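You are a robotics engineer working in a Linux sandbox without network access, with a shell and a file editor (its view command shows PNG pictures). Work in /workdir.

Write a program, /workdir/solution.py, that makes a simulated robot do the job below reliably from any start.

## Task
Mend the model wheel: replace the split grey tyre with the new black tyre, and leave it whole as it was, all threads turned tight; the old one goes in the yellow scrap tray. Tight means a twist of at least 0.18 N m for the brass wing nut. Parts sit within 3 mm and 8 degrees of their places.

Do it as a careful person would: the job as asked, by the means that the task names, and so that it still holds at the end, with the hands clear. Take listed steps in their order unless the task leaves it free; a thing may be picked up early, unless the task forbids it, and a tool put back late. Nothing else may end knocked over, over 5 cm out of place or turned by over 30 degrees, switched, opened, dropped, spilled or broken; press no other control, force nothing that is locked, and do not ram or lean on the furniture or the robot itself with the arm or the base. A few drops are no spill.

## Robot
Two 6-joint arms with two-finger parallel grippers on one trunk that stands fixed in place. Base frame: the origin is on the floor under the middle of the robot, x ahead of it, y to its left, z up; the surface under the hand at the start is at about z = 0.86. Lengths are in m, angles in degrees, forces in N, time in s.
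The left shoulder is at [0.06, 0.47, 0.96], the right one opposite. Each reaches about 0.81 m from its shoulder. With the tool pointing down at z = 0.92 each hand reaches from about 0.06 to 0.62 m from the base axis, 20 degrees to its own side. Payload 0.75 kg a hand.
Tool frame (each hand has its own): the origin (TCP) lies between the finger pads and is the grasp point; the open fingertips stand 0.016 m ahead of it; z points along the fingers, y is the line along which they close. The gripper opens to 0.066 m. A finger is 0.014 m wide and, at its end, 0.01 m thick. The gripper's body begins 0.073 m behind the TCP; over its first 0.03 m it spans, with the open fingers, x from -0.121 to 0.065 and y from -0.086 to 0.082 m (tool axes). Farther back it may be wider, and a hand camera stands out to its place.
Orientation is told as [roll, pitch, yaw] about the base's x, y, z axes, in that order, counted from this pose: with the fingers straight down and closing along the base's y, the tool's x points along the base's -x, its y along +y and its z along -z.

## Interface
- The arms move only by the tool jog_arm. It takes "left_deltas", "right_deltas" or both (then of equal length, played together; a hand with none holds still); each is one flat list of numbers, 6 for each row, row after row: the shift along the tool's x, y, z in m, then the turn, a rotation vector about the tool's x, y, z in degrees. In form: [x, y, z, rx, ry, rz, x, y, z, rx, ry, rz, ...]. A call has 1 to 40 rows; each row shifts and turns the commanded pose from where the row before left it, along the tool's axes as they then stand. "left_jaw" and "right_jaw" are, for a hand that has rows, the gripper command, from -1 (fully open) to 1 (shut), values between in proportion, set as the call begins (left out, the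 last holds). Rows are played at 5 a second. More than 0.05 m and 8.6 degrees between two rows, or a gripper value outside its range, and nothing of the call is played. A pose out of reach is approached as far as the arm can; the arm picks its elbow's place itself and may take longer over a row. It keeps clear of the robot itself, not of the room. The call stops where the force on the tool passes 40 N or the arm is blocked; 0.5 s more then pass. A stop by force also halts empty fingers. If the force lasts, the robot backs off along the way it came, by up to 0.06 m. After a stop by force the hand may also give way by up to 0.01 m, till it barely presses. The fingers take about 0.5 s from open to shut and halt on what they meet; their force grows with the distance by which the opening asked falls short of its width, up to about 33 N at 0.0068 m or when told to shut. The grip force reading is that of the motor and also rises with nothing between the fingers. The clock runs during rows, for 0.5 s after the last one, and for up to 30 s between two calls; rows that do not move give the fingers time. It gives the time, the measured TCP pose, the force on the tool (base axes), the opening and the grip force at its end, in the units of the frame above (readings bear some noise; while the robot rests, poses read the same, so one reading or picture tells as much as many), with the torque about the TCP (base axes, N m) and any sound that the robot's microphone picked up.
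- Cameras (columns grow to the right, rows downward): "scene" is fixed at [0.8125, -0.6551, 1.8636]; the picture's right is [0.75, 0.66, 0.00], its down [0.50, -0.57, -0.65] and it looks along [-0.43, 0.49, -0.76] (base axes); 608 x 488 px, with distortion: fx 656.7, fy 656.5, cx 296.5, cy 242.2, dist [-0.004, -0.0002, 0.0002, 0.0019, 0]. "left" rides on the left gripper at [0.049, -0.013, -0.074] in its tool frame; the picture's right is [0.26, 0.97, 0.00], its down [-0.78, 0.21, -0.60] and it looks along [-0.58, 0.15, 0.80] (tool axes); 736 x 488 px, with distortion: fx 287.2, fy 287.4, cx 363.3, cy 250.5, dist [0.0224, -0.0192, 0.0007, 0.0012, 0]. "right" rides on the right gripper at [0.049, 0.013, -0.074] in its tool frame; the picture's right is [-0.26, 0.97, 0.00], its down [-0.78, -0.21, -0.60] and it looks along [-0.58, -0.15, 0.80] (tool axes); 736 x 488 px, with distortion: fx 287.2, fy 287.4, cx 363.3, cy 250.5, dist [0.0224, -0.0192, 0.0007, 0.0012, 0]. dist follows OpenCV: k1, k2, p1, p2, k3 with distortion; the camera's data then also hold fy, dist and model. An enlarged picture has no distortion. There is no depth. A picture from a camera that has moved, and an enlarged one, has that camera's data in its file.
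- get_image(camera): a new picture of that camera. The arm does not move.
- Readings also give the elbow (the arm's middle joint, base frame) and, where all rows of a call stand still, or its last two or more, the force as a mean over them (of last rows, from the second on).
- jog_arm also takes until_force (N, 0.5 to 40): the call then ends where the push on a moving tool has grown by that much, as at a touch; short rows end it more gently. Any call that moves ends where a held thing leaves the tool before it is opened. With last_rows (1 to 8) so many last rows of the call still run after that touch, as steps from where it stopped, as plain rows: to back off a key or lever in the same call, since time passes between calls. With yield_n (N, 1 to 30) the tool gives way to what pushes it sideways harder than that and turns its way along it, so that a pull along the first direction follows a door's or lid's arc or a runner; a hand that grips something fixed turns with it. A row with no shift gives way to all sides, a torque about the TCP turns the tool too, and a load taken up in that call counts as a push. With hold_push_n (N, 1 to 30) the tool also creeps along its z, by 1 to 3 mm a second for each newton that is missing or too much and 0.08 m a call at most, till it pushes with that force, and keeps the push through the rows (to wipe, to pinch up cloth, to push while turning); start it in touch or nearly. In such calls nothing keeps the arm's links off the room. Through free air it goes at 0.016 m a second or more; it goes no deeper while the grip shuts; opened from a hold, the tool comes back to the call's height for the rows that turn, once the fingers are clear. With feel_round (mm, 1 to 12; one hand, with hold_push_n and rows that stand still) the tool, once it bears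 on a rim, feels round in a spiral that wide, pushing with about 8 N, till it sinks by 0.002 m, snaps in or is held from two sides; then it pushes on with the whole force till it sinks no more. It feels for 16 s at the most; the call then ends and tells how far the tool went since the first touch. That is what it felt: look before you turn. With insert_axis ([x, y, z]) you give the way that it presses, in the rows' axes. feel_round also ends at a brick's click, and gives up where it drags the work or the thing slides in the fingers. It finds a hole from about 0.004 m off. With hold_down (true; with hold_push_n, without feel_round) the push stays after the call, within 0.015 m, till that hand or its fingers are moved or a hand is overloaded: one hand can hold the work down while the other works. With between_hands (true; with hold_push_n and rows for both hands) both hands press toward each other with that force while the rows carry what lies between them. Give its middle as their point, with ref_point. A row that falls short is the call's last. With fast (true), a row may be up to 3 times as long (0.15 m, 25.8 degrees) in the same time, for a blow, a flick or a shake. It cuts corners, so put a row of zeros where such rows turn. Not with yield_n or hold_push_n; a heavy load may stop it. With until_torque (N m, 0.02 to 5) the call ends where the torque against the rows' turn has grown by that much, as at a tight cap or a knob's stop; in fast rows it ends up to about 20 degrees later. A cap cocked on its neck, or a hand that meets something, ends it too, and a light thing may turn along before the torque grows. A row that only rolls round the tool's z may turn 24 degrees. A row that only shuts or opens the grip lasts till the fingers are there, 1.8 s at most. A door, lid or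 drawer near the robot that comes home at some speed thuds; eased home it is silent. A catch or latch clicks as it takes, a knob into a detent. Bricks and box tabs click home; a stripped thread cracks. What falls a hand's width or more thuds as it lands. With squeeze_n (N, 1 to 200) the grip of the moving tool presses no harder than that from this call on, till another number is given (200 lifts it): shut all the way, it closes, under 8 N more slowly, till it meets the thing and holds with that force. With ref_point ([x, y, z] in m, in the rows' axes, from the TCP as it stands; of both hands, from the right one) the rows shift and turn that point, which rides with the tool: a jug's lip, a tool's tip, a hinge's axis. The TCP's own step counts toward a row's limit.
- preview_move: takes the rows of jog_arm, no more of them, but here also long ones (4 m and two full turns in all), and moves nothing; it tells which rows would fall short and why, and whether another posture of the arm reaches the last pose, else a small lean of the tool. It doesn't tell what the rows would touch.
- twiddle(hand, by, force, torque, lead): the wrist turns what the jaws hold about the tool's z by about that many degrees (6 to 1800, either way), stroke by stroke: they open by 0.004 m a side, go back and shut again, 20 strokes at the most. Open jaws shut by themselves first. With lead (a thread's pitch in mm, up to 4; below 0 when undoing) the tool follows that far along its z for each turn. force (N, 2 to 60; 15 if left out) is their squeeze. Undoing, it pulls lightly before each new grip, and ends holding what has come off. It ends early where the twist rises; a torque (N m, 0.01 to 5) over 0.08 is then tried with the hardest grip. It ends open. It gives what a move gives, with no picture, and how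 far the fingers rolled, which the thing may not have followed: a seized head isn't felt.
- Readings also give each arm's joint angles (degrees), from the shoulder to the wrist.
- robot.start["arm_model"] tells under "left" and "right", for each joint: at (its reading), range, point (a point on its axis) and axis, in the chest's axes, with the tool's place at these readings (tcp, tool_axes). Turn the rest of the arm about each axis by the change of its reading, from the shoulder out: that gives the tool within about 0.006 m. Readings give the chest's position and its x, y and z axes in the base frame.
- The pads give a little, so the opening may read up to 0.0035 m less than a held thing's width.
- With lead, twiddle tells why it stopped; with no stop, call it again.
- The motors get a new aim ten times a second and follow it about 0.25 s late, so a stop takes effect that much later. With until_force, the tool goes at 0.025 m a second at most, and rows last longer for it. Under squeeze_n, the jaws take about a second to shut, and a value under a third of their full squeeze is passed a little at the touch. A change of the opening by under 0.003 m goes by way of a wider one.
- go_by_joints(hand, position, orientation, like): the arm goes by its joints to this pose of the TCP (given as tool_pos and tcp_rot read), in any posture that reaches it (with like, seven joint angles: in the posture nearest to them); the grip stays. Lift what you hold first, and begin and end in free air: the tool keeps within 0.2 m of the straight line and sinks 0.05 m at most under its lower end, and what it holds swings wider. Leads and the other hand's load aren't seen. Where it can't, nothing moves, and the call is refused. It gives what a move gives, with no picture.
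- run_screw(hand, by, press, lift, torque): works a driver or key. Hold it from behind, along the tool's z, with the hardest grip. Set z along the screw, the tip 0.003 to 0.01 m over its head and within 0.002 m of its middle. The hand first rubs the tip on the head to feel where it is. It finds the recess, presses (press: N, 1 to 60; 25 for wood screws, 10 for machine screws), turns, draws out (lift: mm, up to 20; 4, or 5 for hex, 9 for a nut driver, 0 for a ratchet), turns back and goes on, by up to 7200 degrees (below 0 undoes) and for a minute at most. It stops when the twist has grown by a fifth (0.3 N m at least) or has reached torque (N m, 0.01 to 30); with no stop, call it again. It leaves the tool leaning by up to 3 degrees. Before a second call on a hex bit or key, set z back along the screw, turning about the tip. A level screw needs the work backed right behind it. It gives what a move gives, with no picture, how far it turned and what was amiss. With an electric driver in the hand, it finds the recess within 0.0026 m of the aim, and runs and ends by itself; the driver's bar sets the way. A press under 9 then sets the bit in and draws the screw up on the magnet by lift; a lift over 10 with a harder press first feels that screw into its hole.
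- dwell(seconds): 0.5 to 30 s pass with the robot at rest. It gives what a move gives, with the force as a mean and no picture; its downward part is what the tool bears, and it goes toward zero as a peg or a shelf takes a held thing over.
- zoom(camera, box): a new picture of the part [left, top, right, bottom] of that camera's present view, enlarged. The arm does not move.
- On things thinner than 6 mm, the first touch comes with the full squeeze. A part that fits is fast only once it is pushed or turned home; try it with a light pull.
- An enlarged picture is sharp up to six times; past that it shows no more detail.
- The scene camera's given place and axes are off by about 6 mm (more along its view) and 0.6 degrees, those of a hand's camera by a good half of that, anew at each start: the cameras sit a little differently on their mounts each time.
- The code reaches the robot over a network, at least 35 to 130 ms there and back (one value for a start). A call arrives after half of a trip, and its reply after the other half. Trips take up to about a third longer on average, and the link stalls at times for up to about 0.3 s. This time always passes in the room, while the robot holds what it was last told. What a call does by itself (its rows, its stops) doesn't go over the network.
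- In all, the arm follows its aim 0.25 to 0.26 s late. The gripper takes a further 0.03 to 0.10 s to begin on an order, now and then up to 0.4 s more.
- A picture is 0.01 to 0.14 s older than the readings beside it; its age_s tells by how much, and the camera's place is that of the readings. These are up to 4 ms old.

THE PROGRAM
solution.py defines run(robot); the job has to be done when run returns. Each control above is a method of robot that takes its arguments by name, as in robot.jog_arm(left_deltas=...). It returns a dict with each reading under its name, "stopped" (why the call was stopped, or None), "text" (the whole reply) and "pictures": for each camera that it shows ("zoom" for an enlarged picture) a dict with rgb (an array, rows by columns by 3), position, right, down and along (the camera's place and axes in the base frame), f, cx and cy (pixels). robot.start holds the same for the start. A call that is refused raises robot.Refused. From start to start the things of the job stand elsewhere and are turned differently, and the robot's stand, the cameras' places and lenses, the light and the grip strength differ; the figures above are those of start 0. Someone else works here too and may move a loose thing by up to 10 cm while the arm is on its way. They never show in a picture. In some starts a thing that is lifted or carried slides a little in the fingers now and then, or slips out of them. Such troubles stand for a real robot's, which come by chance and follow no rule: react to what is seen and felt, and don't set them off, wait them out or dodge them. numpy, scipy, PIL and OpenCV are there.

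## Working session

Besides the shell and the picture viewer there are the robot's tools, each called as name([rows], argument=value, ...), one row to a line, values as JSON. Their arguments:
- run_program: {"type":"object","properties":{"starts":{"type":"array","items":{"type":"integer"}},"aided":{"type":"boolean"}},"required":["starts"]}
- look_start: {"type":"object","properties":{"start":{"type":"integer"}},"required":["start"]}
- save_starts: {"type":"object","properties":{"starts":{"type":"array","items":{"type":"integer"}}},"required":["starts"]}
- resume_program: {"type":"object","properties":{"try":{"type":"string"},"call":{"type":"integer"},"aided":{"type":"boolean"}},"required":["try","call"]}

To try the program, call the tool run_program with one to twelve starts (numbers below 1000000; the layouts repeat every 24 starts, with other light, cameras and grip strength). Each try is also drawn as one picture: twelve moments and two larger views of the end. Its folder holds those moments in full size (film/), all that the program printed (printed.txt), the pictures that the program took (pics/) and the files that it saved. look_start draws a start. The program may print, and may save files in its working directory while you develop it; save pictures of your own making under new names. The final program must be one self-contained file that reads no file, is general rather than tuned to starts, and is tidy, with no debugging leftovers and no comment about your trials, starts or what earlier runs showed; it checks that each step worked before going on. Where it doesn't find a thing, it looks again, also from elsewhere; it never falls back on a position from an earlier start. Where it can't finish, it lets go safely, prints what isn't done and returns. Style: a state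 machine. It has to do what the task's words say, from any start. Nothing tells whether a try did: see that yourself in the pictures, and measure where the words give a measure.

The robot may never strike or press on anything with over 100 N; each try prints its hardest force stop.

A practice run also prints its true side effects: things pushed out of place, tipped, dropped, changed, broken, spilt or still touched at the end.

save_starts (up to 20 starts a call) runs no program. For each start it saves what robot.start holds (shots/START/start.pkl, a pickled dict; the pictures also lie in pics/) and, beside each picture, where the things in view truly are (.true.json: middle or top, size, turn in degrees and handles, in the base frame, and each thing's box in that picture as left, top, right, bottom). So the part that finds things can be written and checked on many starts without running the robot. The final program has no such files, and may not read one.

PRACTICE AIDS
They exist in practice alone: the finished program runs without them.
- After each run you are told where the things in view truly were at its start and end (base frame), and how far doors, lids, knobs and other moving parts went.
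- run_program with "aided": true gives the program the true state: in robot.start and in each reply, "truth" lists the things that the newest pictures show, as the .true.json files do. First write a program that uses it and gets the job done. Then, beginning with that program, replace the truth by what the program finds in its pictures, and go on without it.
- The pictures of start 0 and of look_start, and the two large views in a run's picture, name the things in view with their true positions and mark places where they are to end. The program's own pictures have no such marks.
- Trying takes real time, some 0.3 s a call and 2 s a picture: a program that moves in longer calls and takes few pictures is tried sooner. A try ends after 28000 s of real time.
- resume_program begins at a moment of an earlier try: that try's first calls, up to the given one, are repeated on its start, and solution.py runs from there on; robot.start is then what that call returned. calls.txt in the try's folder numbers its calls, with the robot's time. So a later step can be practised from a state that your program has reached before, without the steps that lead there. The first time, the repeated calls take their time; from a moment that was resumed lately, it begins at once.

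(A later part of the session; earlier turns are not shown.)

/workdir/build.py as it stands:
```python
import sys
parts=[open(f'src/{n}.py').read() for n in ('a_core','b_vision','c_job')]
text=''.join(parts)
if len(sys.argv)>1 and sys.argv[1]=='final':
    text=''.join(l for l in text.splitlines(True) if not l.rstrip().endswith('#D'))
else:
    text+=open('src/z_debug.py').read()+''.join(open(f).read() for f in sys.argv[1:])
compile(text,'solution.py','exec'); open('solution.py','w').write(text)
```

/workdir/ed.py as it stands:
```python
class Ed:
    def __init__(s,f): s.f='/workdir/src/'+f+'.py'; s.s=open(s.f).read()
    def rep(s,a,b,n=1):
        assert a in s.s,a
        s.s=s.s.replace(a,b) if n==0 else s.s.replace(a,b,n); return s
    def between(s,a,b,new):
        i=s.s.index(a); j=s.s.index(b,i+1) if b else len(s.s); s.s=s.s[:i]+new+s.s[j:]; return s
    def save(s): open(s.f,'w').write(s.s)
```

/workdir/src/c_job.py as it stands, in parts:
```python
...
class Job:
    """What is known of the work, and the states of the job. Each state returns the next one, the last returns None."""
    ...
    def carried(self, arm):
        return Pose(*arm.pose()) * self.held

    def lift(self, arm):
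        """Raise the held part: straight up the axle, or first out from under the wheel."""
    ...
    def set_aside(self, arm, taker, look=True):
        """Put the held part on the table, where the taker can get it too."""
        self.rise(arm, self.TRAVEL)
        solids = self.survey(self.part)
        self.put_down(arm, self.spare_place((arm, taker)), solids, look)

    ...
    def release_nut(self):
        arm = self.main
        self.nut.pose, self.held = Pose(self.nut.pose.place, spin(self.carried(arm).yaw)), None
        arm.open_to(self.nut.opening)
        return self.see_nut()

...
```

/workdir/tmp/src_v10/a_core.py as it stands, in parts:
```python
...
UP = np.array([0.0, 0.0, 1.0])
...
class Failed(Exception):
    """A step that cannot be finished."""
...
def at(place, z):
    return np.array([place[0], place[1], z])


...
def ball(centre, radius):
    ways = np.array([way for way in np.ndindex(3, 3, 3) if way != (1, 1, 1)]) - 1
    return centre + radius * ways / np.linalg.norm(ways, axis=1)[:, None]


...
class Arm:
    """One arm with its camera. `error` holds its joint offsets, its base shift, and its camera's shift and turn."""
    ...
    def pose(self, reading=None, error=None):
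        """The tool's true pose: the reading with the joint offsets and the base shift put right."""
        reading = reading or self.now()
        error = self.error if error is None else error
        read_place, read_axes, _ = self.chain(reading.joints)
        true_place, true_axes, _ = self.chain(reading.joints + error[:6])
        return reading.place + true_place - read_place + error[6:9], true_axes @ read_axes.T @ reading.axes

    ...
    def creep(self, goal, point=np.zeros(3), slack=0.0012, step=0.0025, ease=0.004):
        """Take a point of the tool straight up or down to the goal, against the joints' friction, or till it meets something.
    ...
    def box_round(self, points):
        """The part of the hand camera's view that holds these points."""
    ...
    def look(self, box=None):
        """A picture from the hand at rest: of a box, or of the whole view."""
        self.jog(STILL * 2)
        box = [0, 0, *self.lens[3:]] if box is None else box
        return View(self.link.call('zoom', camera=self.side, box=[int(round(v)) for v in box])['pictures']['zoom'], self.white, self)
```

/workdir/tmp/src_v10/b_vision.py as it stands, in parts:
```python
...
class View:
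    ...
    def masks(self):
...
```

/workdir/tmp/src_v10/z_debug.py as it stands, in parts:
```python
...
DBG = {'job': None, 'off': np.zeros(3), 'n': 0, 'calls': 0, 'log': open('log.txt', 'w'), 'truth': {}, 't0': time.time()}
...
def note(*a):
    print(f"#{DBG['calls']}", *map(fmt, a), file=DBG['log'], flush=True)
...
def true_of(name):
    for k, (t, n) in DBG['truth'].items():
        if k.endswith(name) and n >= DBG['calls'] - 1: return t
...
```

```bash
cd /workdir && R=runs/054_start130 && grep -v "  [a-z_<>]*/" $R/log.txt | cut -c1-250 | head -32; grep -n "def calibrate" -A42 src/c_job.py | grep "#D"; echo; grep -h "calib" runs/04[0-6]*/log.txt | grep -v "  [a-z_<>]*/" | grep -v SEE | cut -c1-250 | tail -14; ls $R | head -40 | tr '\n' ' '
```

```text
#0 == find_wheel call 0 t=0 real=0
#4 SEE1 sight_wheel wheel [400.9  24.  862.3] tilt 0.1 yaw -0 m=0.72 
#4 axle [400.9  24.  860. ] off [ 0.9 -6.  -0. ]
#5 tray [  2.4 136.4 860. ] 20.0 0.9958 [  3. 136. 872.]
#7 SEE2 search black tyre [ -60.8 -143.3  866.8] tilt 0.3 yaw 0 m=0.64 | true [ -64.  -145.   860.1] tilt 0 yaw -154.0
#13 SEE3 calibrate red bead ring [ -4.4  13.9 919.5] tilt 4.3 yaw -0 m=0.26 | true [  0.    0.  918.1] tilt 0 yaw -90.0
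#17 SEE4 calibrate red bead ring [  6.6   7.2 906.8] tilt 4.7 yaw -0 m=0.29 | true [  0.    0.  918.1] tilt 0 yaw -90.0
#21 SEE5 calibrate red bead ring [ -1.7  -2.6 909.7] tilt 5.7 yaw -0 m=0.48 | true [  0.    0.  918.1] tilt 0 yaw -90.0
#25 SEE6 calibrate red bead ring [  0.3  -1.7 914.2] tilt 11.9 yaw 0 m=0.60 | true [  0.    0.  918.1] tilt 0 yaw -90.0
#25 cal [ 1.3 -0.1 -0.3 -0.5 -4.9 -1.6] [-2.8  8.   0.2  1.2  1.5 -3.2] [-0.1  1.2 -0.2] 0.3888
#25 SEE7 find_wheel wheel [  0.   0. 860.] tilt 0.0 yaw -0 m=0.34 
#25 SEE8 find_wheel wheel [  0.   0. 860.] tilt 0.0 yaw -0 m=0.36 
#25 SEE9 find_wheel wheel [  0.   0. 860.] tilt 0.0 yaw -0 m=0.40 
#25 SEE10 find_wheel wheel [  0.   0. 860.] tilt 0.0 yaw -0 m=0.45 
#27 SEE11 see_nut brass wing nut [  0.2   0.9 925.5] tilt 5.2 yaw 90 m=0.64 | true [  0.    0.  926.6] tilt 0 yaw -90.0
#27 == undo_nut call 27 t=36 real=58
#49 stroke False None False 925.5 {'name': 'brass wing nut', 'centre': [0.4, 0.03, 0.935], 'size': [0.034, 0.014, 0.017], 'yaw': 35.0, 'tilt': 0, 'foot_top_z': [0.926, 0.943]}
#52 SEE12 see_nut brass wing nut [  2.6   4.  926.8] tilt 7.2 yaw 52 m=0.66 | true [  0.    0.  926.6] tilt 0 yaw 53.0
#58 stroke False None False 927.3 {'name': 'brass wing nut', 'centre': [0.399, 0.028, 0.936], 'size': [0.034, 0.014, 0.017], 'yaw': -116.0, 'tilt': 2, 'foot_top_z': [0.927, 0.945]}
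#61 SEE13 see_nut brass wing nut [  3.    3.9 926.5] tilt 7.6 yaw 62 m=0.69 | true [  0.    0.  926.6] tilt 0 yaw -118.0
#64 stroke False None False 927.8 {'name': 'brass wing nut', 'centre': [0.399, 0.027, 0.936], 'size': [0.034, 0.014, 0.017], 'yaw': 55.0, 'tilt': 4, 'foot_top_z': [0.927, 0.946]}
#67 SEE14 see_nut brass wing nut [  2.7   3.2 927.5] tilt 6.8 yaw 52 m=0.63 | true [  0.    0.  927.6] tilt 0 yaw 52.0
#76 stroke False None False 928.1 {'name': 'brass wing nut', 'centre': [0.4, 0.029, 0.937], 'size': [0.034, 0.014, 0.017], 'yaw': -142.0, 'tilt': 2, 'foot_top_z': [0.927, 0.946]}
#79 SEE15 see_nut brass wing nut [  3.    4.5 926.5] tilt 5.0 yaw 37 m=0.56 | true [  0.    0.  927.6] tilt 0 yaw -142.0
#79 MISHAP the wing nut is not on the stud
#79 == undo_nut call 79 t=101 real=170
#88 stroke False None False 929.4 {'name': 'brass wing nut', 'centre': [0.398, 0.027, 0.938], 'size': [0.034, 0.014, 0.017], 'yaw': 36.0, 'tilt': 5, 'foot_top_z': [0.928, 0.948]}
#91 SEE16 see_nut brass wing nut [  2.6   3.7 929. ] tilt 7.4 yaw 33 m=0.68 | true [  0.    0.  928.6] tilt 0 yaw 33.0
#100 stroke False None False 929.7 {'name': 'brass wing nut', 'centre': [0.399, 0.028, 0.938], 'size': [0.034, 0.014, 0.017], 'yaw': -123.0, 'tilt': 3, 'foot_top_z': [0.928, 0.947]}
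#103 SEE17 see_nut brass wing nut [  2.7   3.4 928.9] tilt 6.0 yaw 54 m=0.57 | true [  0.    0.  928.6] tilt 0 yaw -125.0
#112 stroke False None False 930.7 {'name': 'brass wing nut', 'centre': [0.398, 0.027, 0.939], 'size': [0.034, 0.014, 0.017], 'yaw': 57.0, 'tilt': 5, 'foot_top_z': [0.929, 0.949]}
#115 SEE18 see_nut brass wing nut [  3.1   3.8 929.7] tilt 7.1 yaw 55 m=0.64 | true [  0.    0.  929.6] tilt 0 yaw 55.0
379-            note('cal', np.degrees(arm.error[:6]), arm.error[6:12] * 1000, np.degrees(arm.error[12:]), likeness(views, shape, pose))  #D
380-            [record([view], shape, pose) for view in views]  #D

calls.txt film film.png log.txt pics printed.txt see001.jpg see001.pkl see002.jpg see002.pkl see003.jpg see003.pkl see004.jpg see004.pkl see005.jpg see005.pkl see006.jpg see006.pkl see007.jpg see007.pkl see008.jpg see008.pkl see009.jpg see009.pkl see010.jpg see010.pkl see011.jpg see011.pkl see012.jpg see012.pkl see013.jpg see013.pkl see014.jpg see014.pkl see015.jpg see015.pkl see016.jpg see016.pkl see017.jpg see017.pkl 
```

```bash
cd /workdir && R=runs/054_start130 && python3 - <<'E'
import cv2,numpy as np
ims=[cv2.resize(cv2.imread(f'/workdir/runs/054_start130/see{n:03d}.jpg'),(400,265),interpolation=cv2.INTER_AREA) for n in range(3,11)]
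cv2.imwrite('/workdir/tmp/s.png',np.vstack([np.hstack(ims[:4]),np.hstack(ims[4:])]))
E
grep -h " cal " runs/0[34]*/log.txt | awk '$1!="" {print}' | grep -E "^#[0-9]{2} " | sed 's/.*\] //' | sort -n | awk '{a[NR]=$1} END{print NR, a[1],a[2],a[3],a[4],a[5],a[6],a[int(NR/10)],a[int(NR/2)],a[NR]}'
grep -h " cal " runs/0[34]*/log.txt | grep -E "^#[0-9]{3} " | sed 's/.*\] //' | sort -n | awk '{a[NR]=$1} END{print NR, a[1],a[2],a[3],a[4],a[5],a[6],a[int(NR/10)],a[int(NR/2)],a[NR]}'
grep -h " cal " runs/04*/log.txt | grep -E "^#[0-9]{2} " | tail -8 | cut -c1-150; grep -h "SEE[3-6] calibrate" runs/0[34]*/log.txt | sed 's/.*m=//' | cut -c1-4 | sort -n | awk '{a[NR]=$1} END{print NR, a[1],a[2],a[3],a[4],a[5],a[6],a[int(NR/10)],a[int(NR/2)],a[NR]}'
```

```text
99 0.5271 0.5405 0.5419 0.5513 0.5532 0.559 0.5626 0.7335 0.7794
38 0.4425 0.4652 0.4923 0.5013 0.5017 0.5034 0.4923 0.542 0.6277
#25 cal [ 0.2 -0.2  0.1  1.6 -1.  -1.8] [14.  -7.3  0.1 -0.2 -0.9 -3. ] [0.129 0.038 0.291] 0.7226
#25 cal [ 1.6  1.2 -1.7 -3.1 -3.8  3.1] [-19.9   8.1   0.8  -2.   -2.2  -0.1] [-0.085 -0.108 -0.078] 0.7348
#25 cal [-0.6  0.  -0.3  2.8 -1.1 -1.7] [ -4.5  -3.9   0.2   3.8   2.8 -10. ] [-0.374 -0.271 -0.142] 0.7085
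#25 cal [-0.9 -0.2 -0.3  3.6 -0.5 -1.7] [-2.  -3.7 -0.2 -0.3  4.9  6.1] [-0.333 -0.081 -0.183] 0.7752
#25 cal [ 0.4 -0.1  0.3 -1.6 -1.1  0.7] [ 9.9 -3.8  0.7  2.8 -3.  -4.6] [ 0.251 -0.022 -0.242] 0.761
#41 cal [ 1.8 -0.1  0.1 -5.8 -2.7 -1.6] [-29.2   1.9  -1.1  -3.7   1.    3.2] [-0.128 -0.207  0.01 ] 0.563
#75 cal [-1.4  0.7 -0.5 -0.2  1.2 -1.4] [-15.1  -7.3   1.9   3.   -3.4  -1.5] [-0.295 -0.121 -0.489] 0.6941
#75 cal [-0.3  0.5 -0.7 -0.6  1.5 -0.4] [-2.4 -2.9 -0.3  2.2 -1.3 -0.9] [-0.005  0.158 -0.439] 0.7364
361 0.29 0.29 0.32 0.33 0.36 0.40 0.47 0.56 0.68
```

View /workdir/tmp/s.png

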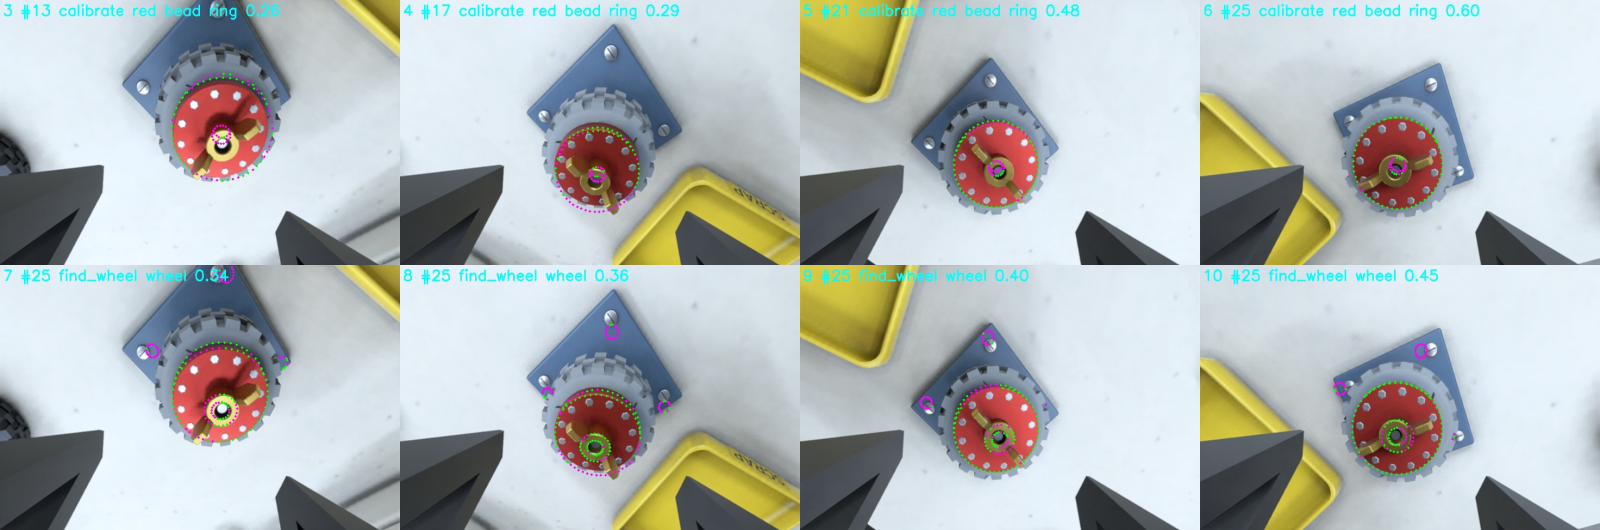

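```bash
cd /workdir && python3 - <<'E'
from ed import Ed
e=Ed('c_job')
e.between("""        foot = self.carried(arm).place
        arm.creep(foot + 0.003 * UP""","""        self.lift(arm)
        self.set_aside(arm, arm)""","""        if not self.comes_free(heights[-1]):
            self.release_nut()
            return self.undo_nut
""")
e.rep("""    # States
""","""    def comes_free(self, height):
        \"\"\"Raise the gripped nut by stages. If the ring keeps its place in the picture, the wheel hangs on it and is let down again.\"\"\"
        arm = self.main
        foot, box = self.carried(arm).place, arm.box_round(ball(self.ring.pose.place, 0.03))
        red = arm.look(box).masks['red']
        for rise in (0.003, 0.011):
            arm.creep(foot + rise * UP, self.held.place, ease=0)
            before, red = red, arm.look(box).masks['red']
            note('FREE', rise, (self.carried(arm).place[2] - foot[2]) * 1000, np.sum(red ^ before) / np.sum(red | before), np.sum(red), [(true_of(n) or {}).get('centre') for n in ('red bead ring', 'brass wing nut')], DBG.get('forced'))  #D
            if DBG.get('forced') == 2 and rise < 0.005: continue  #D
            if np.sum(red ^ before) < 0.1 * np.sum(red | before) or DBG.get('forced'):
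                arm.creep(at(foot, height), self.held.place)
                return False
        return True

    # States
""")
e.rep("""            if high and (ended or level or""","""            if DBG.get('force') and len(heights) in DBG['force']:  #D
                DBG['forced'] = DBG['force'][len(heights)]; self.comes_free(heights[-1]); DBG['forced'] = None  #D
            if high and (ended or level or""")
e.rep("""self.carried(arm).place[2] * 1000, true_of('brass wing nut'))  #D""","""self.carried(arm).place[2] * 1000, [(true_of(n) or {}).get('centre') for n in ('red bead ring', 'brass wing nut')])  #D""")
e.save()
E
cat > src/x_nut.py <<'E'


def _stop(self):
    raise Failed('harness stop')
Job.set_aside = lambda self, *a, **k: _stop(self)
Job.withdraw = lambda self: None
DBG['force'] = {3: 1, 7: 2, 10: 1}
DBG['looks'] = []
_look = Arm.look
def _kept(self, box=None):
    view = _look(self, box)
    if 'calibrate' in [f.name for f in traceback.extract_stack()]:
        DBG['looks'].append(dict(rgb=view.rgb, f=view.f, cx=view.middle[0], cy=view.middle[1], reply={k: v for k, v in self.link.reply.items() if k not in ('pictures', 'truth')}))
        pickle.dump(DBG['looks'], open('looks.pkl', 'wb'))
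    return view
Arm.look = _kept
E
python3 build.py src/x_nut.py
```

```text
(no output)
```

run_program(starts=[130,116,121,128,133,137], aided=true)

```text
start 130: the program ran to its end; ended at 430 s after 374 calls; force stops 0; side effects: none; picture: runs/055_start130/film.png
truly, at the start (base frame, m): new black tyre middle [0.336, -0.115, 0.872], turned -154.0 degrees; red bead ring middle [0.4, 0.03, 0.922], turned -90.0 degrees; brass wing nut middle [0.4, 0.03, 0.935], turned -90.0 degrees; split grey tyre middle [0.4, 0.03, 0.906], turned -90.0 degrees; yellow scrap tray top [0.403, 0.166, 0.864], turned -69.0 degrees; yellow scrap tray middle [0.403, 0.166, 0.872], turned -69.0 degrees; right catch of the spare battery middle [0.596, 0.05, 0.919], slid to -0.0 (shut 0.0, open 0.003); failed grey print with shifted layers middle [0.556, -0.069, 0.867], turned 164.0 degrees; battery charger plug middle [0.65, 0.248, 0.96], turned 0.0 degrees; spare drill battery middle [0.63, 0.05, 0.918], turned 0.0 degrees; battery charger cord middle [0.625, 0.19, 0.874]; battery charger middle [0.63, 0.03, 0.884], turned 0.0 degrees; left catch of the spare battery middle [0.664, 0.05, 0.919], slid to -0.0 (shut 0.0, open 0.003)
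truly, at the end (base frame, m): new black tyre middle [0.336, -0.115, 0.872], turned -154.0 degrees; red bead ring middle [0.4, 0.031, 0.922], turned -56.0 degrees; brass wing nut middle [0.4, 0.03, 0.94], turned -124.0 degrees; split grey tyre middle [0.4, 0.03, 0.906], turned -56.0 degrees; yellow scrap tray top [0.403, 0.166, 0.864], turned -69.0 degrees; silver wheel rim middle [0.4, 0.03, 0.911], turned -56.0 degrees; yellow scrap tray middle [0.403, 0.166, 0.872], turned -69.0 degrees; right catch of the spare battery middle [0.596, 0.05, 0.919], slid to -0.0 (shut 0.0, open 0.003); failed grey print with shifted layers middle [0.556, -0.069, 0.867], turned 164.0 degrees; spare drill battery middle [0.63, 0.05, 0.918], turned 0.0 degrees; battery charger middle [0.63, 0.03, 0.884], turned 0.0 degrees; left catch of the spare battery middle [0.664, 0.05, 0.919], slid to -0.0 (shut 0.0, open 0.003); battery charger cord middle [0.625, 0.19, 0.874]; battery charger plug middle [0.65, 0.248, 0.96], turned 0.0 degrees; wooden backing block middle [0.65, -0.19, 0.879], turned 94.0 degrees; white USB test lamp middle [0.597, -0.419, 0.864], turned 105.0 degrees
truly, parts that move: right catch of the spare battery slides from 0 (shut) to 3 (open) mm: -0 at the start, -0 to -0 on the way, -0 at the end; left catch of the spare battery slides from 0 (shut) to 3 (open) mm: -0 at the start, -0 to -0 on the way, -0 at the end
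Mishap: the hand cannot be set true
While clearing the hands: harness stop
Not done: "undo nut" and the steps after it; harness stop

start 116: the program ran to its end; ended at 328 s after 282 calls; force stops 0; side effects: none; picture: runs/055_start116/film.png
truly, at the start (base frame, m): new black tyre middle [0.469, -0.015, 0.872], turned 165.0 degrees; red bead ring middle [0.4, 0.08, 0.922], turned -90.0 degrees; brass wing nut middle [0.4, 0.08, 0.935], turned -90.0 degrees; split grey tyre middle [0.4, 0.08, 0.906], turned -90.0 degrees; yellow scrap tray top [0.432, 0.205, 0.864], turned -79.0 degrees; yellow scrap tray middle [0.432, 0.205, 0.872], turned -79.0 degrees; battery charger plug middle [0.65, 0.298, 0.96], turned 0.0 degrees; failed grey print with shifted layers middle [0.556, -0.019, 0.867], turned 164.0 degrees; right catch of the spare battery middle [0.596, 0.1, 0.919], slid to -0.0 (shut 0.0, open 0.003); battery charger cord middle [0.625, 0.24, 0.874]; spare drill battery middle [0.63, 0.1, 0.918], turned 0.0 degrees; battery charger middle [0.63, 0.08, 0.884], turned 0.0 degrees; wooden backing block middle [0.65, -0.14, 0.879], turned 94.0 degrees
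truly, at the end (base frame, m): new black tyre middle [0.469, -0.015, 0.872], turned 165.0 degrees; red bead ring middle [0.4, 0.08, 0.922], turned -55.0 degrees; brass wing nut middle [0.4, 0.08, 0.94], turned 59.0 degrees; split grey tyre middle [0.4, 0.08, 0.906], turned -54.0 degrees; yellow scrap tray top [0.432, 0.205, 0.864], turned -79.0 degrees; silver wheel rim middle [0.4, 0.08, 0.911], turned -57.0 degrees; yellow scrap tray middle [0.432, 0.205, 0.872], turned -79.0 degrees; right catch of the spare battery middle [0.596, 0.1, 0.919], slid to -0.0 (shut 0.0, open 0.003); failed grey print with shifted layers middle [0.556, -0.019, 0.867], turned 164.0 degrees; spare drill battery middle [0.63, 0.1, 0.918], turned 0.0 degrees; battery charger middle [0.63, 0.08, 0.884], turned 0.0 degrees; battery charger cord middle [0.625, 0.24, 0.874]; battery charger plug middle [0.65, 0.298, 0.96], turned 0.0 degrees; wooden backing block middle [0.65, -0.14, 0.879], turned 94.0 degrees; white USB test lamp middle [0.597, -0.369, 0.864], turned 105.0 degrees; failed green print with shifted layers middle [0.765, 0.142, 0.864], turned 90.0 degrees
truly, parts that move: right catch of the spare battery slides from 0 (shut) to 3 (open) mm: -0 at the start, -0 to -0 on the way, -0 at the end
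While clearing the hands: harness stop
Not done: "undo nut" and the steps after it; harness stop

start 121: the program ran to its end; ended at 1781 s after 985 calls; force stops 0; side effects: cw rim tipped; picture: runs/055_start121/film.png
truly, at the start (base frame, m): new black tyre middle [0.342, -0.13, 0.872], turned -162.0 degrees; red bead ring middle [0.4, -0.07, 0.922], turned -90.0 degrees; brass wing nut middle [0.4, -0.07, 0.935], turned -90.0 degrees; split grey tyre middle [0.4, -0.07, 0.906], turned -90.0 degrees; yellow scrap tray top [0.419, 0.062, 0.864], turned -99.0 degrees; yellow scrap tray middle [0.419, 0.062, 0.872], turned -99.0 degrees; failed grey print with shifted layers middle [0.556, -0.169, 0.867], turned 164.0 degrees; right catch of the spare battery middle [0.596, -0.05, 0.919], slid to -0.0 (shut 0.0, open 0.003); spare drill battery middle [0.63, -0.05, 0.918], turned 0.0 degrees; battery charger plug middle [0.65, 0.148, 0.96], turned 0.0 degrees; battery charger cord middle [0.625, 0.09, 0.874]; battery charger middle [0.63, -0.07, 0.884], turned 0.0 degrees; wooden backing block middle [0.65, -0.29, 0.879], turned 94.0 degrees
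truly, at the end (base frame, m): new black tyre middle [0.342, -0.13, 0.872], turned -162.0 degrees; red bead ring middle [0.385, 0.0, 0.883], turned 59.0 degrees; brass wing nut middle [0.383, 0.012, 0.88], turned -141.0 degrees; split grey tyre middle [0.387, -0.018, 0.891], turned 19.0 degrees; yellow scrap tray top [0.419, 0.07, 0.864], turned -101.0 degrees; silver wheel rim middle [0.386, -0.013, 0.889], turned 139.0 degrees; yellow scrap tray middle [0.419, 0.07, 0.872], turned -101.0 degrees; right catch of the spare battery middle [0.596, -0.05, 0.919], slid to -0.0 (shut 0.0, open 0.003); battery charger plug middle [0.65, 0.148, 0.96], turned 0.0 degrees; spare drill battery middle [0.63, -0.05, 0.918], turned 0.0 degrees; battery charger cord middle [0.625, 0.09, 0.874]; battery charger middle [0.63, -0.07, 0.884], turned 0.0 degrees; failed green print with shifted layers middle [0.765, -0.008, 0.864], turned 90.0 degrees; failed purple print with shifted layers middle [0.776, 0.038, 0.866], turned 127.0 degrees; wooden backing block middle [0.65, -0.29, 0.879], turned 94.0 degrees; sanding block middle [0.8, -0.12, 0.875], turned 170.0 degrees
truly, parts that move: right catch of the spare battery slides from 0 (shut) to 3 (open) mm: -0 at the start, -0 to -0 on the way, -0 at the end
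Mishap: the wing nut is not on the stud
Mishap: stopped in row 4 (right hand): the held thing left the tool; the commanded pose is now the measured one
Mishap: the wing nut is not to be found
Mishap: stopped in row 3 (right hand): the arm was blocked (hand on the other arm); the commanded pose is now the measured one
Mishap: stopped in row 3 (right hand): the arm was blocked (hand on the other arm); the commanded pose is now the measured one
Mishap: stopped in row 3 (right hand): the arm was blocked (hand on the other arm); the commanded pose is now the measured one
Mishap: stopped in row 3 (right hand): the arm was blocked (hand on the other arm); the commanded pose is now the measured one
Mishap: stopped in row 2 (right hand): the arm was blocked (hand on the other arm); the commanded pose is now the measured one
Mishap: stopped in row 3 (right hand): the arm was blocked (hand on the other arm); the commanded pose is now the measured one
Mishap: stopped in row 3 (right hand): the arm was blocked (hand on the other arm); the commanded pose is now the measured one
Mishap: stopped in row 3 (right hand): the arm was blocked (hand on the other arm); the commanded pose is now the measured one
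Mishap: stopped in row 3 (right hand): the arm was blocked (hand on the other arm); the commanded pose is now the measured one
Mishap: stopped in row 2 (right hand): the arm was blocked (hand on the other arm); the commanded pose is now the measured one
Not done: "remove nut" and the steps after it; stopped in row 2 (right hand): the arm was blocked (hand on the other arm); the commanded pose is now the measured one

start 128: the program ran to its end; ended at 2505 s after 1483 calls; force stops 0; side effects: cw rim tipped; picture: runs/055_start128/film.png
truly, at the start (base frame, m): new black tyre middle [0.376, -0.133, 0.872], turned 82.0 degrees; red bead ring middle [0.45, -0.12, 0.922], turned -90.0 degrees; brass wing nut middle [0.45, -0.12, 0.935], turned -90.0 degrees; split grey tyre middle [0.45, -0.12, 0.906], turned -90.0 degrees; yellow scrap tray top [0.466, 0.066, 0.864], turned -89.0 degrees; yellow scrap tray middle [0.466, 0.066, 0.872], turned -89.0 degrees; failed grey print with shifted layers middle [0.606, -0.219, 0.867], turned 164.0 degrees; right catch of the spare battery middle [0.647, -0.1, 0.919], slid to -0.0 (shut 0.0, open 0.003); battery charger plug middle [0.7, 0.098, 0.96], turned 0.0 degrees
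truly, at the end (base frame, m): new black tyre middle [0.376, -0.133, 0.872], turned 82.0 degrees; red bead ring middle [0.514, -0.065, 0.876], turned -39.0 degrees; brass wing nut middle [0.523, -0.06, 0.867], turned -59.0 degrees; split grey tyre middle [0.502, -0.073, 0.889], turned -47.0 degrees; yellow scrap tray top [0.466, 0.066, 0.864], turned -89.0 degrees; silver wheel rim middle [0.505, -0.071, 0.886], turned -40.0 degrees; yellow scrap tray middle [0.466, 0.066, 0.872], turned -89.0 degrees; right catch of the spare battery middle [0.647, -0.1, 0.919], slid to -0.0 (shut 0.0, open 0.003); battery charger plug middle [0.7, 0.098, 0.96], turned 0.0 degrees; failed grey print with shifted layers middle [0.606, -0.219, 0.867], turned 164.0 degrees; spare drill battery middle [0.68, -0.1, 0.918], turned 0.0 degrees; battery charger cord middle [0.675, 0.04, 0.874]; battery charger middle [0.68, -0.12, 0.884], turned 0.0 degrees; wooden backing block middle [0.7, -0.34, 0.879], turned 94.0 degrees; failed green print with shifted layers middle [0.815, -0.057, 0.864], turned 90.0 degrees
truly, parts that move: right catch of the spare battery slides from 0 (shut) to 3 (open) mm: -0 at the start, -0 to -0 on the way, -0 at the end
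Mishap: the wing nut is not on the stud
Mishap: the wing nut is not to be found
Mishap: the wing nut is not to be found
Mishap: the wing nut is not to be found
Mishap: the wing nut is not to be found
Mishap: the wing nut is not to be found
Mishap: the wing nut is not to be found
Mishap: the wing nut is not to be found
Mishap: the bead ring is not as it should be
Mishap: the grey tyre is not as it should be
Mishap: the grey tyre is not to be found
Mishap: the grey tyre is not to be found
Mishap: the grey tyre is not to be found
Not done: "scrap tyre" and the steps after it; the grey tyre is not to be found

start 133: the program ran to its end; ended at 291 s after 268 calls; force stops 0; side effects: none; picture: runs/055_start133/film.png
truly, at the start (base frame, m): new black tyre middle [0.42, -0.136, 0.872], turned 12.0 degrees; red bead ring middle [0.4, -0.07, 0.922], turned -90.0 degrees; brass wing nut middle [0.4, -0.07, 0.935], turned -90.0 degrees; split grey tyre middle [0.4, -0.07, 0.906], turned -90.0 degrees; yellow scrap tray top [0.45, 0.079, 0.864], turned -87.0 degrees; yellow scrap tray middle [0.45, 0.079, 0.872], turned -87.0 degrees; failed grey print with shifted layers middle [0.556, -0.169, 0.867], turned 164.0 degrees; right catch of the spare battery middle [0.596, -0.05, 0.919], slid to -0.0 (shut 0.0, open 0.003); spare drill battery middle [0.63, -0.05, 0.918], turned 0.0 degrees; battery charger middle [0.63, -0.07, 0.884], turned 0.0 degrees; battery charger plug middle [0.65, 0.148, 0.96], turned 0.0 degrees; wooden backing block middle [0.65, -0.29, 0.879], turned 94.0 degrees; battery charger cord middle [0.625, 0.09, 0.874]
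truly, at the end (base frame, m): new black tyre middle [0.42, -0.136, 0.872], turned 12.0 degrees; red bead ring middle [0.4, -0.07, 0.922], turned -56.0 degrees; brass wing nut middle [0.4, -0.07, 0.94], turned -22.0 degrees; split grey tyre middle [0.4, -0.07, 0.906], turned -56.0 degrees; yellow scrap tray top [0.45, 0.079, 0.864], turned -87.0 degrees; silver wheel rim middle [0.4, -0.07, 0.911], turned -56.0 degrees; yellow scrap tray middle [0.45, 0.079, 0.872], turned -87.0 degrees; right catch of the spare battery middle [0.596, -0.05, 0.919], slid to -0.0 (shut 0.0, open 0.003); failed grey print with shifted layers middle [0.556, -0.169, 0.867], turned 164.0 degrees; spare drill battery middle [0.63, -0.05, 0.918], turned 0.0 degrees; battery charger middle [0.63, -0.07, 0.884], turned 0.0 degrees; battery charger cord middle [0.625, 0.09, 0.874]; battery charger plug middle [0.65, 0.148, 0.96], turned 0.0 degrees; wooden backing block middle [0.65, -0.29, 0.879], turned 94.0 degrees; failed green print with shifted layers middle [0.765, -0.008, 0.864], turned 90.0 degrees; failed purple print with shifted layers middle [0.776, 0.038, 0.866], turned 127.0 degrees
truly, parts that move: right catch of the spare battery slides from 0 (shut) to 3 (open) mm: -0 at the start, -0 to -0 on the way, -0 at the end
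While clearing the hands: harness stop
Not done: "undo nut" and the steps after it; harness stop

start 137: the program ran to its end; ended at 305 s after 271 calls; force stops 0; side effects: none; picture: runs/055_start137/film.png
truly, at the start (base frame, m): new black tyre middle [0.329, -0.082, 0.872], turned 108.0 degrees; red bead ring middle [0.4, -0.07, 0.922], turned -90.0 degrees; brass wing nut middle [0.4, -0.07, 0.935], turned -90.0 degrees; split grey tyre middle [0.4, -0.07, 0.906], turned -90.0 degrees; yellow scrap tray top [0.46, 0.095, 0.864], turned -68.0 degrees; yellow scrap tray middle [0.46, 0.095, 0.872], turned -68.0 degrees; right catch of the spare battery middle [0.596, -0.05, 0.919], slid to -0.0 (shut 0.0, open 0.003); failed grey print with shifted layers middle [0.556, -0.169, 0.867], turned 164.0 degrees; battery charger plug middle [0.65, 0.148, 0.96], turned 0.0 degrees; spare drill battery middle [0.63, -0.05, 0.918], turned 0.0 degrees; battery charger cord middle [0.625, 0.09, 0.874]; battery charger middle [0.63, -0.07, 0.884], turned 0.0 degrees
truly, at the end (base frame, m): new black tyre middle [0.329, -0.082, 0.872], turned 108.0 degrees; red bead ring middle [0.4, -0.07, 0.922], turned -56.0 degrees; brass wing nut middle [0.4, -0.07, 0.94], turned 159.0 degrees; split grey tyre middle [0.4, -0.07, 0.906], turned -55.0 degrees; yellow scrap tray top [0.46, 0.095, 0.864], turned -68.0 degrees; silver wheel rim middle [0.4, -0.07, 0.911], turned -57.0 degrees; right catch of the spare battery middle [0.596, -0.05, 0.919], slid to -0.0 (shut 0.0, open 0.003); yellow scrap tray middle [0.46, 0.095, 0.872], turned -68.0 degrees; failed grey print with shifted layers middle [0.556, -0.169, 0.867], turned 164.0 degrees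; spare drill battery middle [0.63, -0.05, 0.918], turned 0.0 degrees; battery charger middle [0.63, -0.07, 0.884], turned 0.0 degrees; battery charger cord middle [0.625, 0.09, 0.874]; battery charger plug middle [0.65, 0.148, 0.96], turned 0.0 degrees; wooden backing block middle [0.65, -0.29, 0.879], turned 94.0 degrees; failed green print with shifted layers middle [0.765, -0.008, 0.864], turned 90.0 degrees; failed purple print with shifted layers middle [0.776, 0.038, 0.866], turned 127.0 degrees
truly, parts that move: right catch of the spare battery slides from 0 (shut) to 3 (open) mm: -0 at the start, -0 to -0 on the way, -0 at the end
While clearing the hands: harness stop
Not done: "undo nut" and the steps after it; harness stop
```

```bash
cd /workdir && cp tmp/final_v10.py solution.py && for R in runs/055*; do echo $R; grep "FREE\| cal \|MISHAP\|heights" $R/log.txt | cut -c1-150; done
```

```text
runs/055_start116
#25 cal [ 0.5 -0.4  0.9 -3.  -0.5  3. ] [-12.1  -8.9  -0.2   4.   -0.9  -4.4] [-0.426 -0.088 -0.408] 0.6983
#78 FREE 0.003 9.3 0.0496 47865 [[0.401, 0.08, 0.932], [0.4, 0.081, 0.945]] 1
#138 FREE 0.003 5.0 0.0324 47468 [[0.4, 0.08, 0.927], [0.4, 0.08, 0.943]] 2
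#142 FREE 0.011 13.5 0.0572 49939 [[0.401, 0.08, 0.936], [0.4, 0.08, 0.951]] 2
#200 FREE 0.003 10.8 0.067 51258 [[0.401, 0.08, 0.933], [0.4, 0.081, 0.95]] 1
#262 heights [923.7 926.  927.1 927.7 928.  928.8 929.  929.6 930.1 930.6 931.2 931.8 931.9 932.6 932.6] None
#272 FREE 0.003 4.1 0.2411 48893 [[0.401, 0.08, 0.922], [0.4, 0.08, 0.946]] None
#278 FREE 0.011 12.2 0.33 51838 [[0.401, 0.08, 0.922], [0.401, 0.08, 0.955]] None
runs/055_start121
#25 cal [-0.  -0.3  0.2  1.6 -1.1 -1.5] [  1.5 -14.1   0.1  -0.8  -3.2  -0.6] [-0.329  0.301  0.219] 0.723
#78 FREE 0.003 13.1 0.0616 43008 [[0.401, -0.07, 0.935], [0.401, -0.071, 0.949]] 1
#137 FREE 0.003 6.0 0.0321 41415 [[0.4, -0.07, 0.928], [0.4, -0.07, 0.944]] 2
#140 FREE 0.011 12.8 0.0184 41657 [[0.401, -0.069, 0.935], [0.4, -0.07, 0.951]] 2
#155 MISHAP the wing nut is not on the stud
#188 MISHAP stopped in row 4 (right hand): the held thing left the tool; the commanded pose is now the measured one
#307 MISHAP the wing nut is not to be found
#373 MISHAP stopped in row 3 (right hand): the arm was blocked (hand on the other arm); the commanded pose is now the measured one
#439 MISHAP stopped in row 3 (right hand): the arm was blocked (hand on the other arm); the commanded pose is now the measured one
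#504 MISHAP stopped in row 3 (right hand): the arm was blocked (hand on the other arm); the commanded pose is now the measured one
#571 MISHAP stopped in row 3 (right hand): the arm was blocked (hand on the other arm); the commanded pose is now the measured one
#638 MISHAP stopped in row 2 (right hand): the arm was blocked (hand on the other arm); the commanded pose is now the measured one
#706 MISHAP stopped in row 3 (right hand): the arm was blocked (hand on the other arm); the commanded pose is now the measured one
#774 MISHAP stopped in row 3 (right hand): the arm was blocked (hand on the other arm); the commanded pose is now the measured one
#844 MISHAP stopped in row 3 (right hand): the arm was blocked (hand on the other arm); the commanded pose is now the measured one
#914 MISHAP stopped in row 3 (right hand): the arm was blocked (hand on the other arm); the commanded pose is now the measured one
#983 MISHAP stopped in row 2 (right hand): the arm was blocked (hand on the other arm); the commanded pose is now the measured one
runs/055_start128
#25 cal [-0.2 -0.   0.3 -1.8 -1.3 -0.5] [ 2.7 19.4  0.7  2.5 -2.4 -2.3] [-0.041 -0.042  0.025] 0.7331
#70 FREE 0.003 5.2 0.0246 44774 [[0.45, -0.12, 0.927], [0.45, -0.12, 0.941]] 1
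#129 FREE 0.003 2.6 0.0206 45048 [[0.45, -0.121, 0.924], [0.45, -0.12, 0.94]] 2
#135 FREE 0.011 13.0 0.0196 45661 [[0.45, -0.121, 0.935], [0.45, -0.12, 0.951]] 2
#184 FREE 0.003 11.6 0.0505 44200 [[0.45, -0.12, 0.934], [0.449, -0.12, 0.951]] 1
#195 heights [924.1 926.4 927.2 928.1 928.4 928.8 929.5 929.6 930.3 930.9] None
#204 FREE 0.003 4.3 0.0214 49860 [[0.451, -0.119, 0.934], [0.451, -0.119, 0.952]] None
#220 MISHAP the wing nut is not on the stud
#325 MISHAP the wing nut is not to be found
#433 MISHAP the wing nut is not to be found
#537 MISHAP the wing nut is not to be found
#645 MISHAP the wing nut is not to be found
#751 MISHAP the wing nut is not to be found
#855 MISHAP the wing nut is not to be found
#961 MISHAP the wing nut is not to be found
#1071 MISHAP the bead ring is not as it should be
#1130 MISHAP the grey tyre is not as it should be
#1245 MISHAP the grey tyre is not to be found
#1363 MISHAP the grey tyre is not to be found
#1481 MISHAP the grey tyre is not to be found
runs/055_start130
#25 MISHAP the hand cannot be set true
#53 cal [ 1.8  0.4 -0.7 -5.2 -2.5 -1.3] [-9.5 -8.2  1.3  2.9  1.4 -2.7] [-0.066  0.178 -0.375] 0.6946
#102 FREE 0.003 3.6 0.0458 50392 [[0.4, 0.03, 0.926], [0.4, 0.03, 0.94]] 1
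#192 FREE 0.003 2.4 0.0335 47985 [[0.4, 0.03, 0.925], [0.4, 0.03, 0.94]] 2
#201 FREE 0.011 13.6 0.0292 48389 [[0.401, 0.029, 0.936], [0.4, 0.029, 0.952]] 2
#285 FREE 0.003 5.2 0.0501 50782 [[0.399, 0.031, 0.927], [0.4, 0.031, 0.944]] 1
#354 heights [924.4 926.8 927.  927.2 927.6 928.7 929.1 930.2 929.6 930.4 930.8 931.3 932.  932.1 932.3 932.2] None
#362 FREE 0.003 4.2 0.2593 50880 [[0.4, 0.03, 0.922], [0.4, 0.03, 0.945]] None
#370 FREE 0.011 12.8 0.3428 54786 [[0.4, 0.03, 0.922], [0.401, 0.031, 0.953]] None
runs/055_start133
#25 cal [ 0.4  0.1 -0.5 -1.9  1.1 -2.1] [-6.8 -1.2 -0.6 -3.9  2.4  3.1] [-0.02  -0.288 -0.094] 0.6962
#77 FREE 0.003 6.4 0.032 42046 [[0.399, -0.069, 0.929], [0.399, -0.07, 0.943]] 1
#129 FREE 0.003 4.9 0.0282 42031 [[0.4, -0.07, 0.927], [0.4, -0.07, 0.943]] 2
#134 FREE 0.011 18.8 0.0514 43747 [[0.401, -0.069, 0.94], [0.401, -0.069, 0.956]] 2
#192 FREE 0.003 6.5 0.036 42177 [[0.4, -0.07, 0.929], [0.399, -0.07, 0.946]] 1
#249 heights [924.3 926.2 927.1 927.7 928.4 928.8 929.4 929.8 930.3 930.8 931.6 931.9 932.3 932.3] None
#257 FREE 0.003 3.6 0.1688 49139 [[0.4, -0.071, 0.922], [0.398, -0.07, 0.947]] None
#263 FREE 0.011 13.6 0.3311 49349 [[0.4, -0.071, 0.922], [0.398, -0.07, 0.957]] None
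runs/055_start137
#25 cal [-0.5  0.7 -0.9 -1.3  1.7 -2.2] [1.9 9.2 1.7 1.8 1.5 0.9] [-0.6  0.2  0.1] 0.7638
#81 FREE 0.003 4.6 0.0253 45846 [[0.4, -0.07, 0.926], [0.4, -0.07, 0.94]] 1
#134 FREE 0.003 3.5 0.0167 46155 [[0.4, -0.071, 0.925], [0.4, -0.07, 0.941]] 2
#138 FREE 0.011 14.1 0.0269 46023 [[0.4, -0.07, 0.936], [0.4, -0.07, 0.952]] 2
#195 FREE 0.003 3.7 0.0336 45611 [[0.4, -0.07, 0.926], [0.4, -0.07, 0.943]] 1
#250 heights [924.5 926.5 927.3 927.8 928.  928.7 929.3 929.5 929.9 930.5 931.6 931.4 932.  931.8 932. ] None
#260 FREE 0.003 3.1 0.2329 49443 [[0.4, -0.07, 0.922], [0.401, -0.069, 0.945]] None
#266 FREE 0.011 13.0 0.3351 49807 [[0.4, -0.07, 0.922], [0.4, -0.069, 0.954]] None
```

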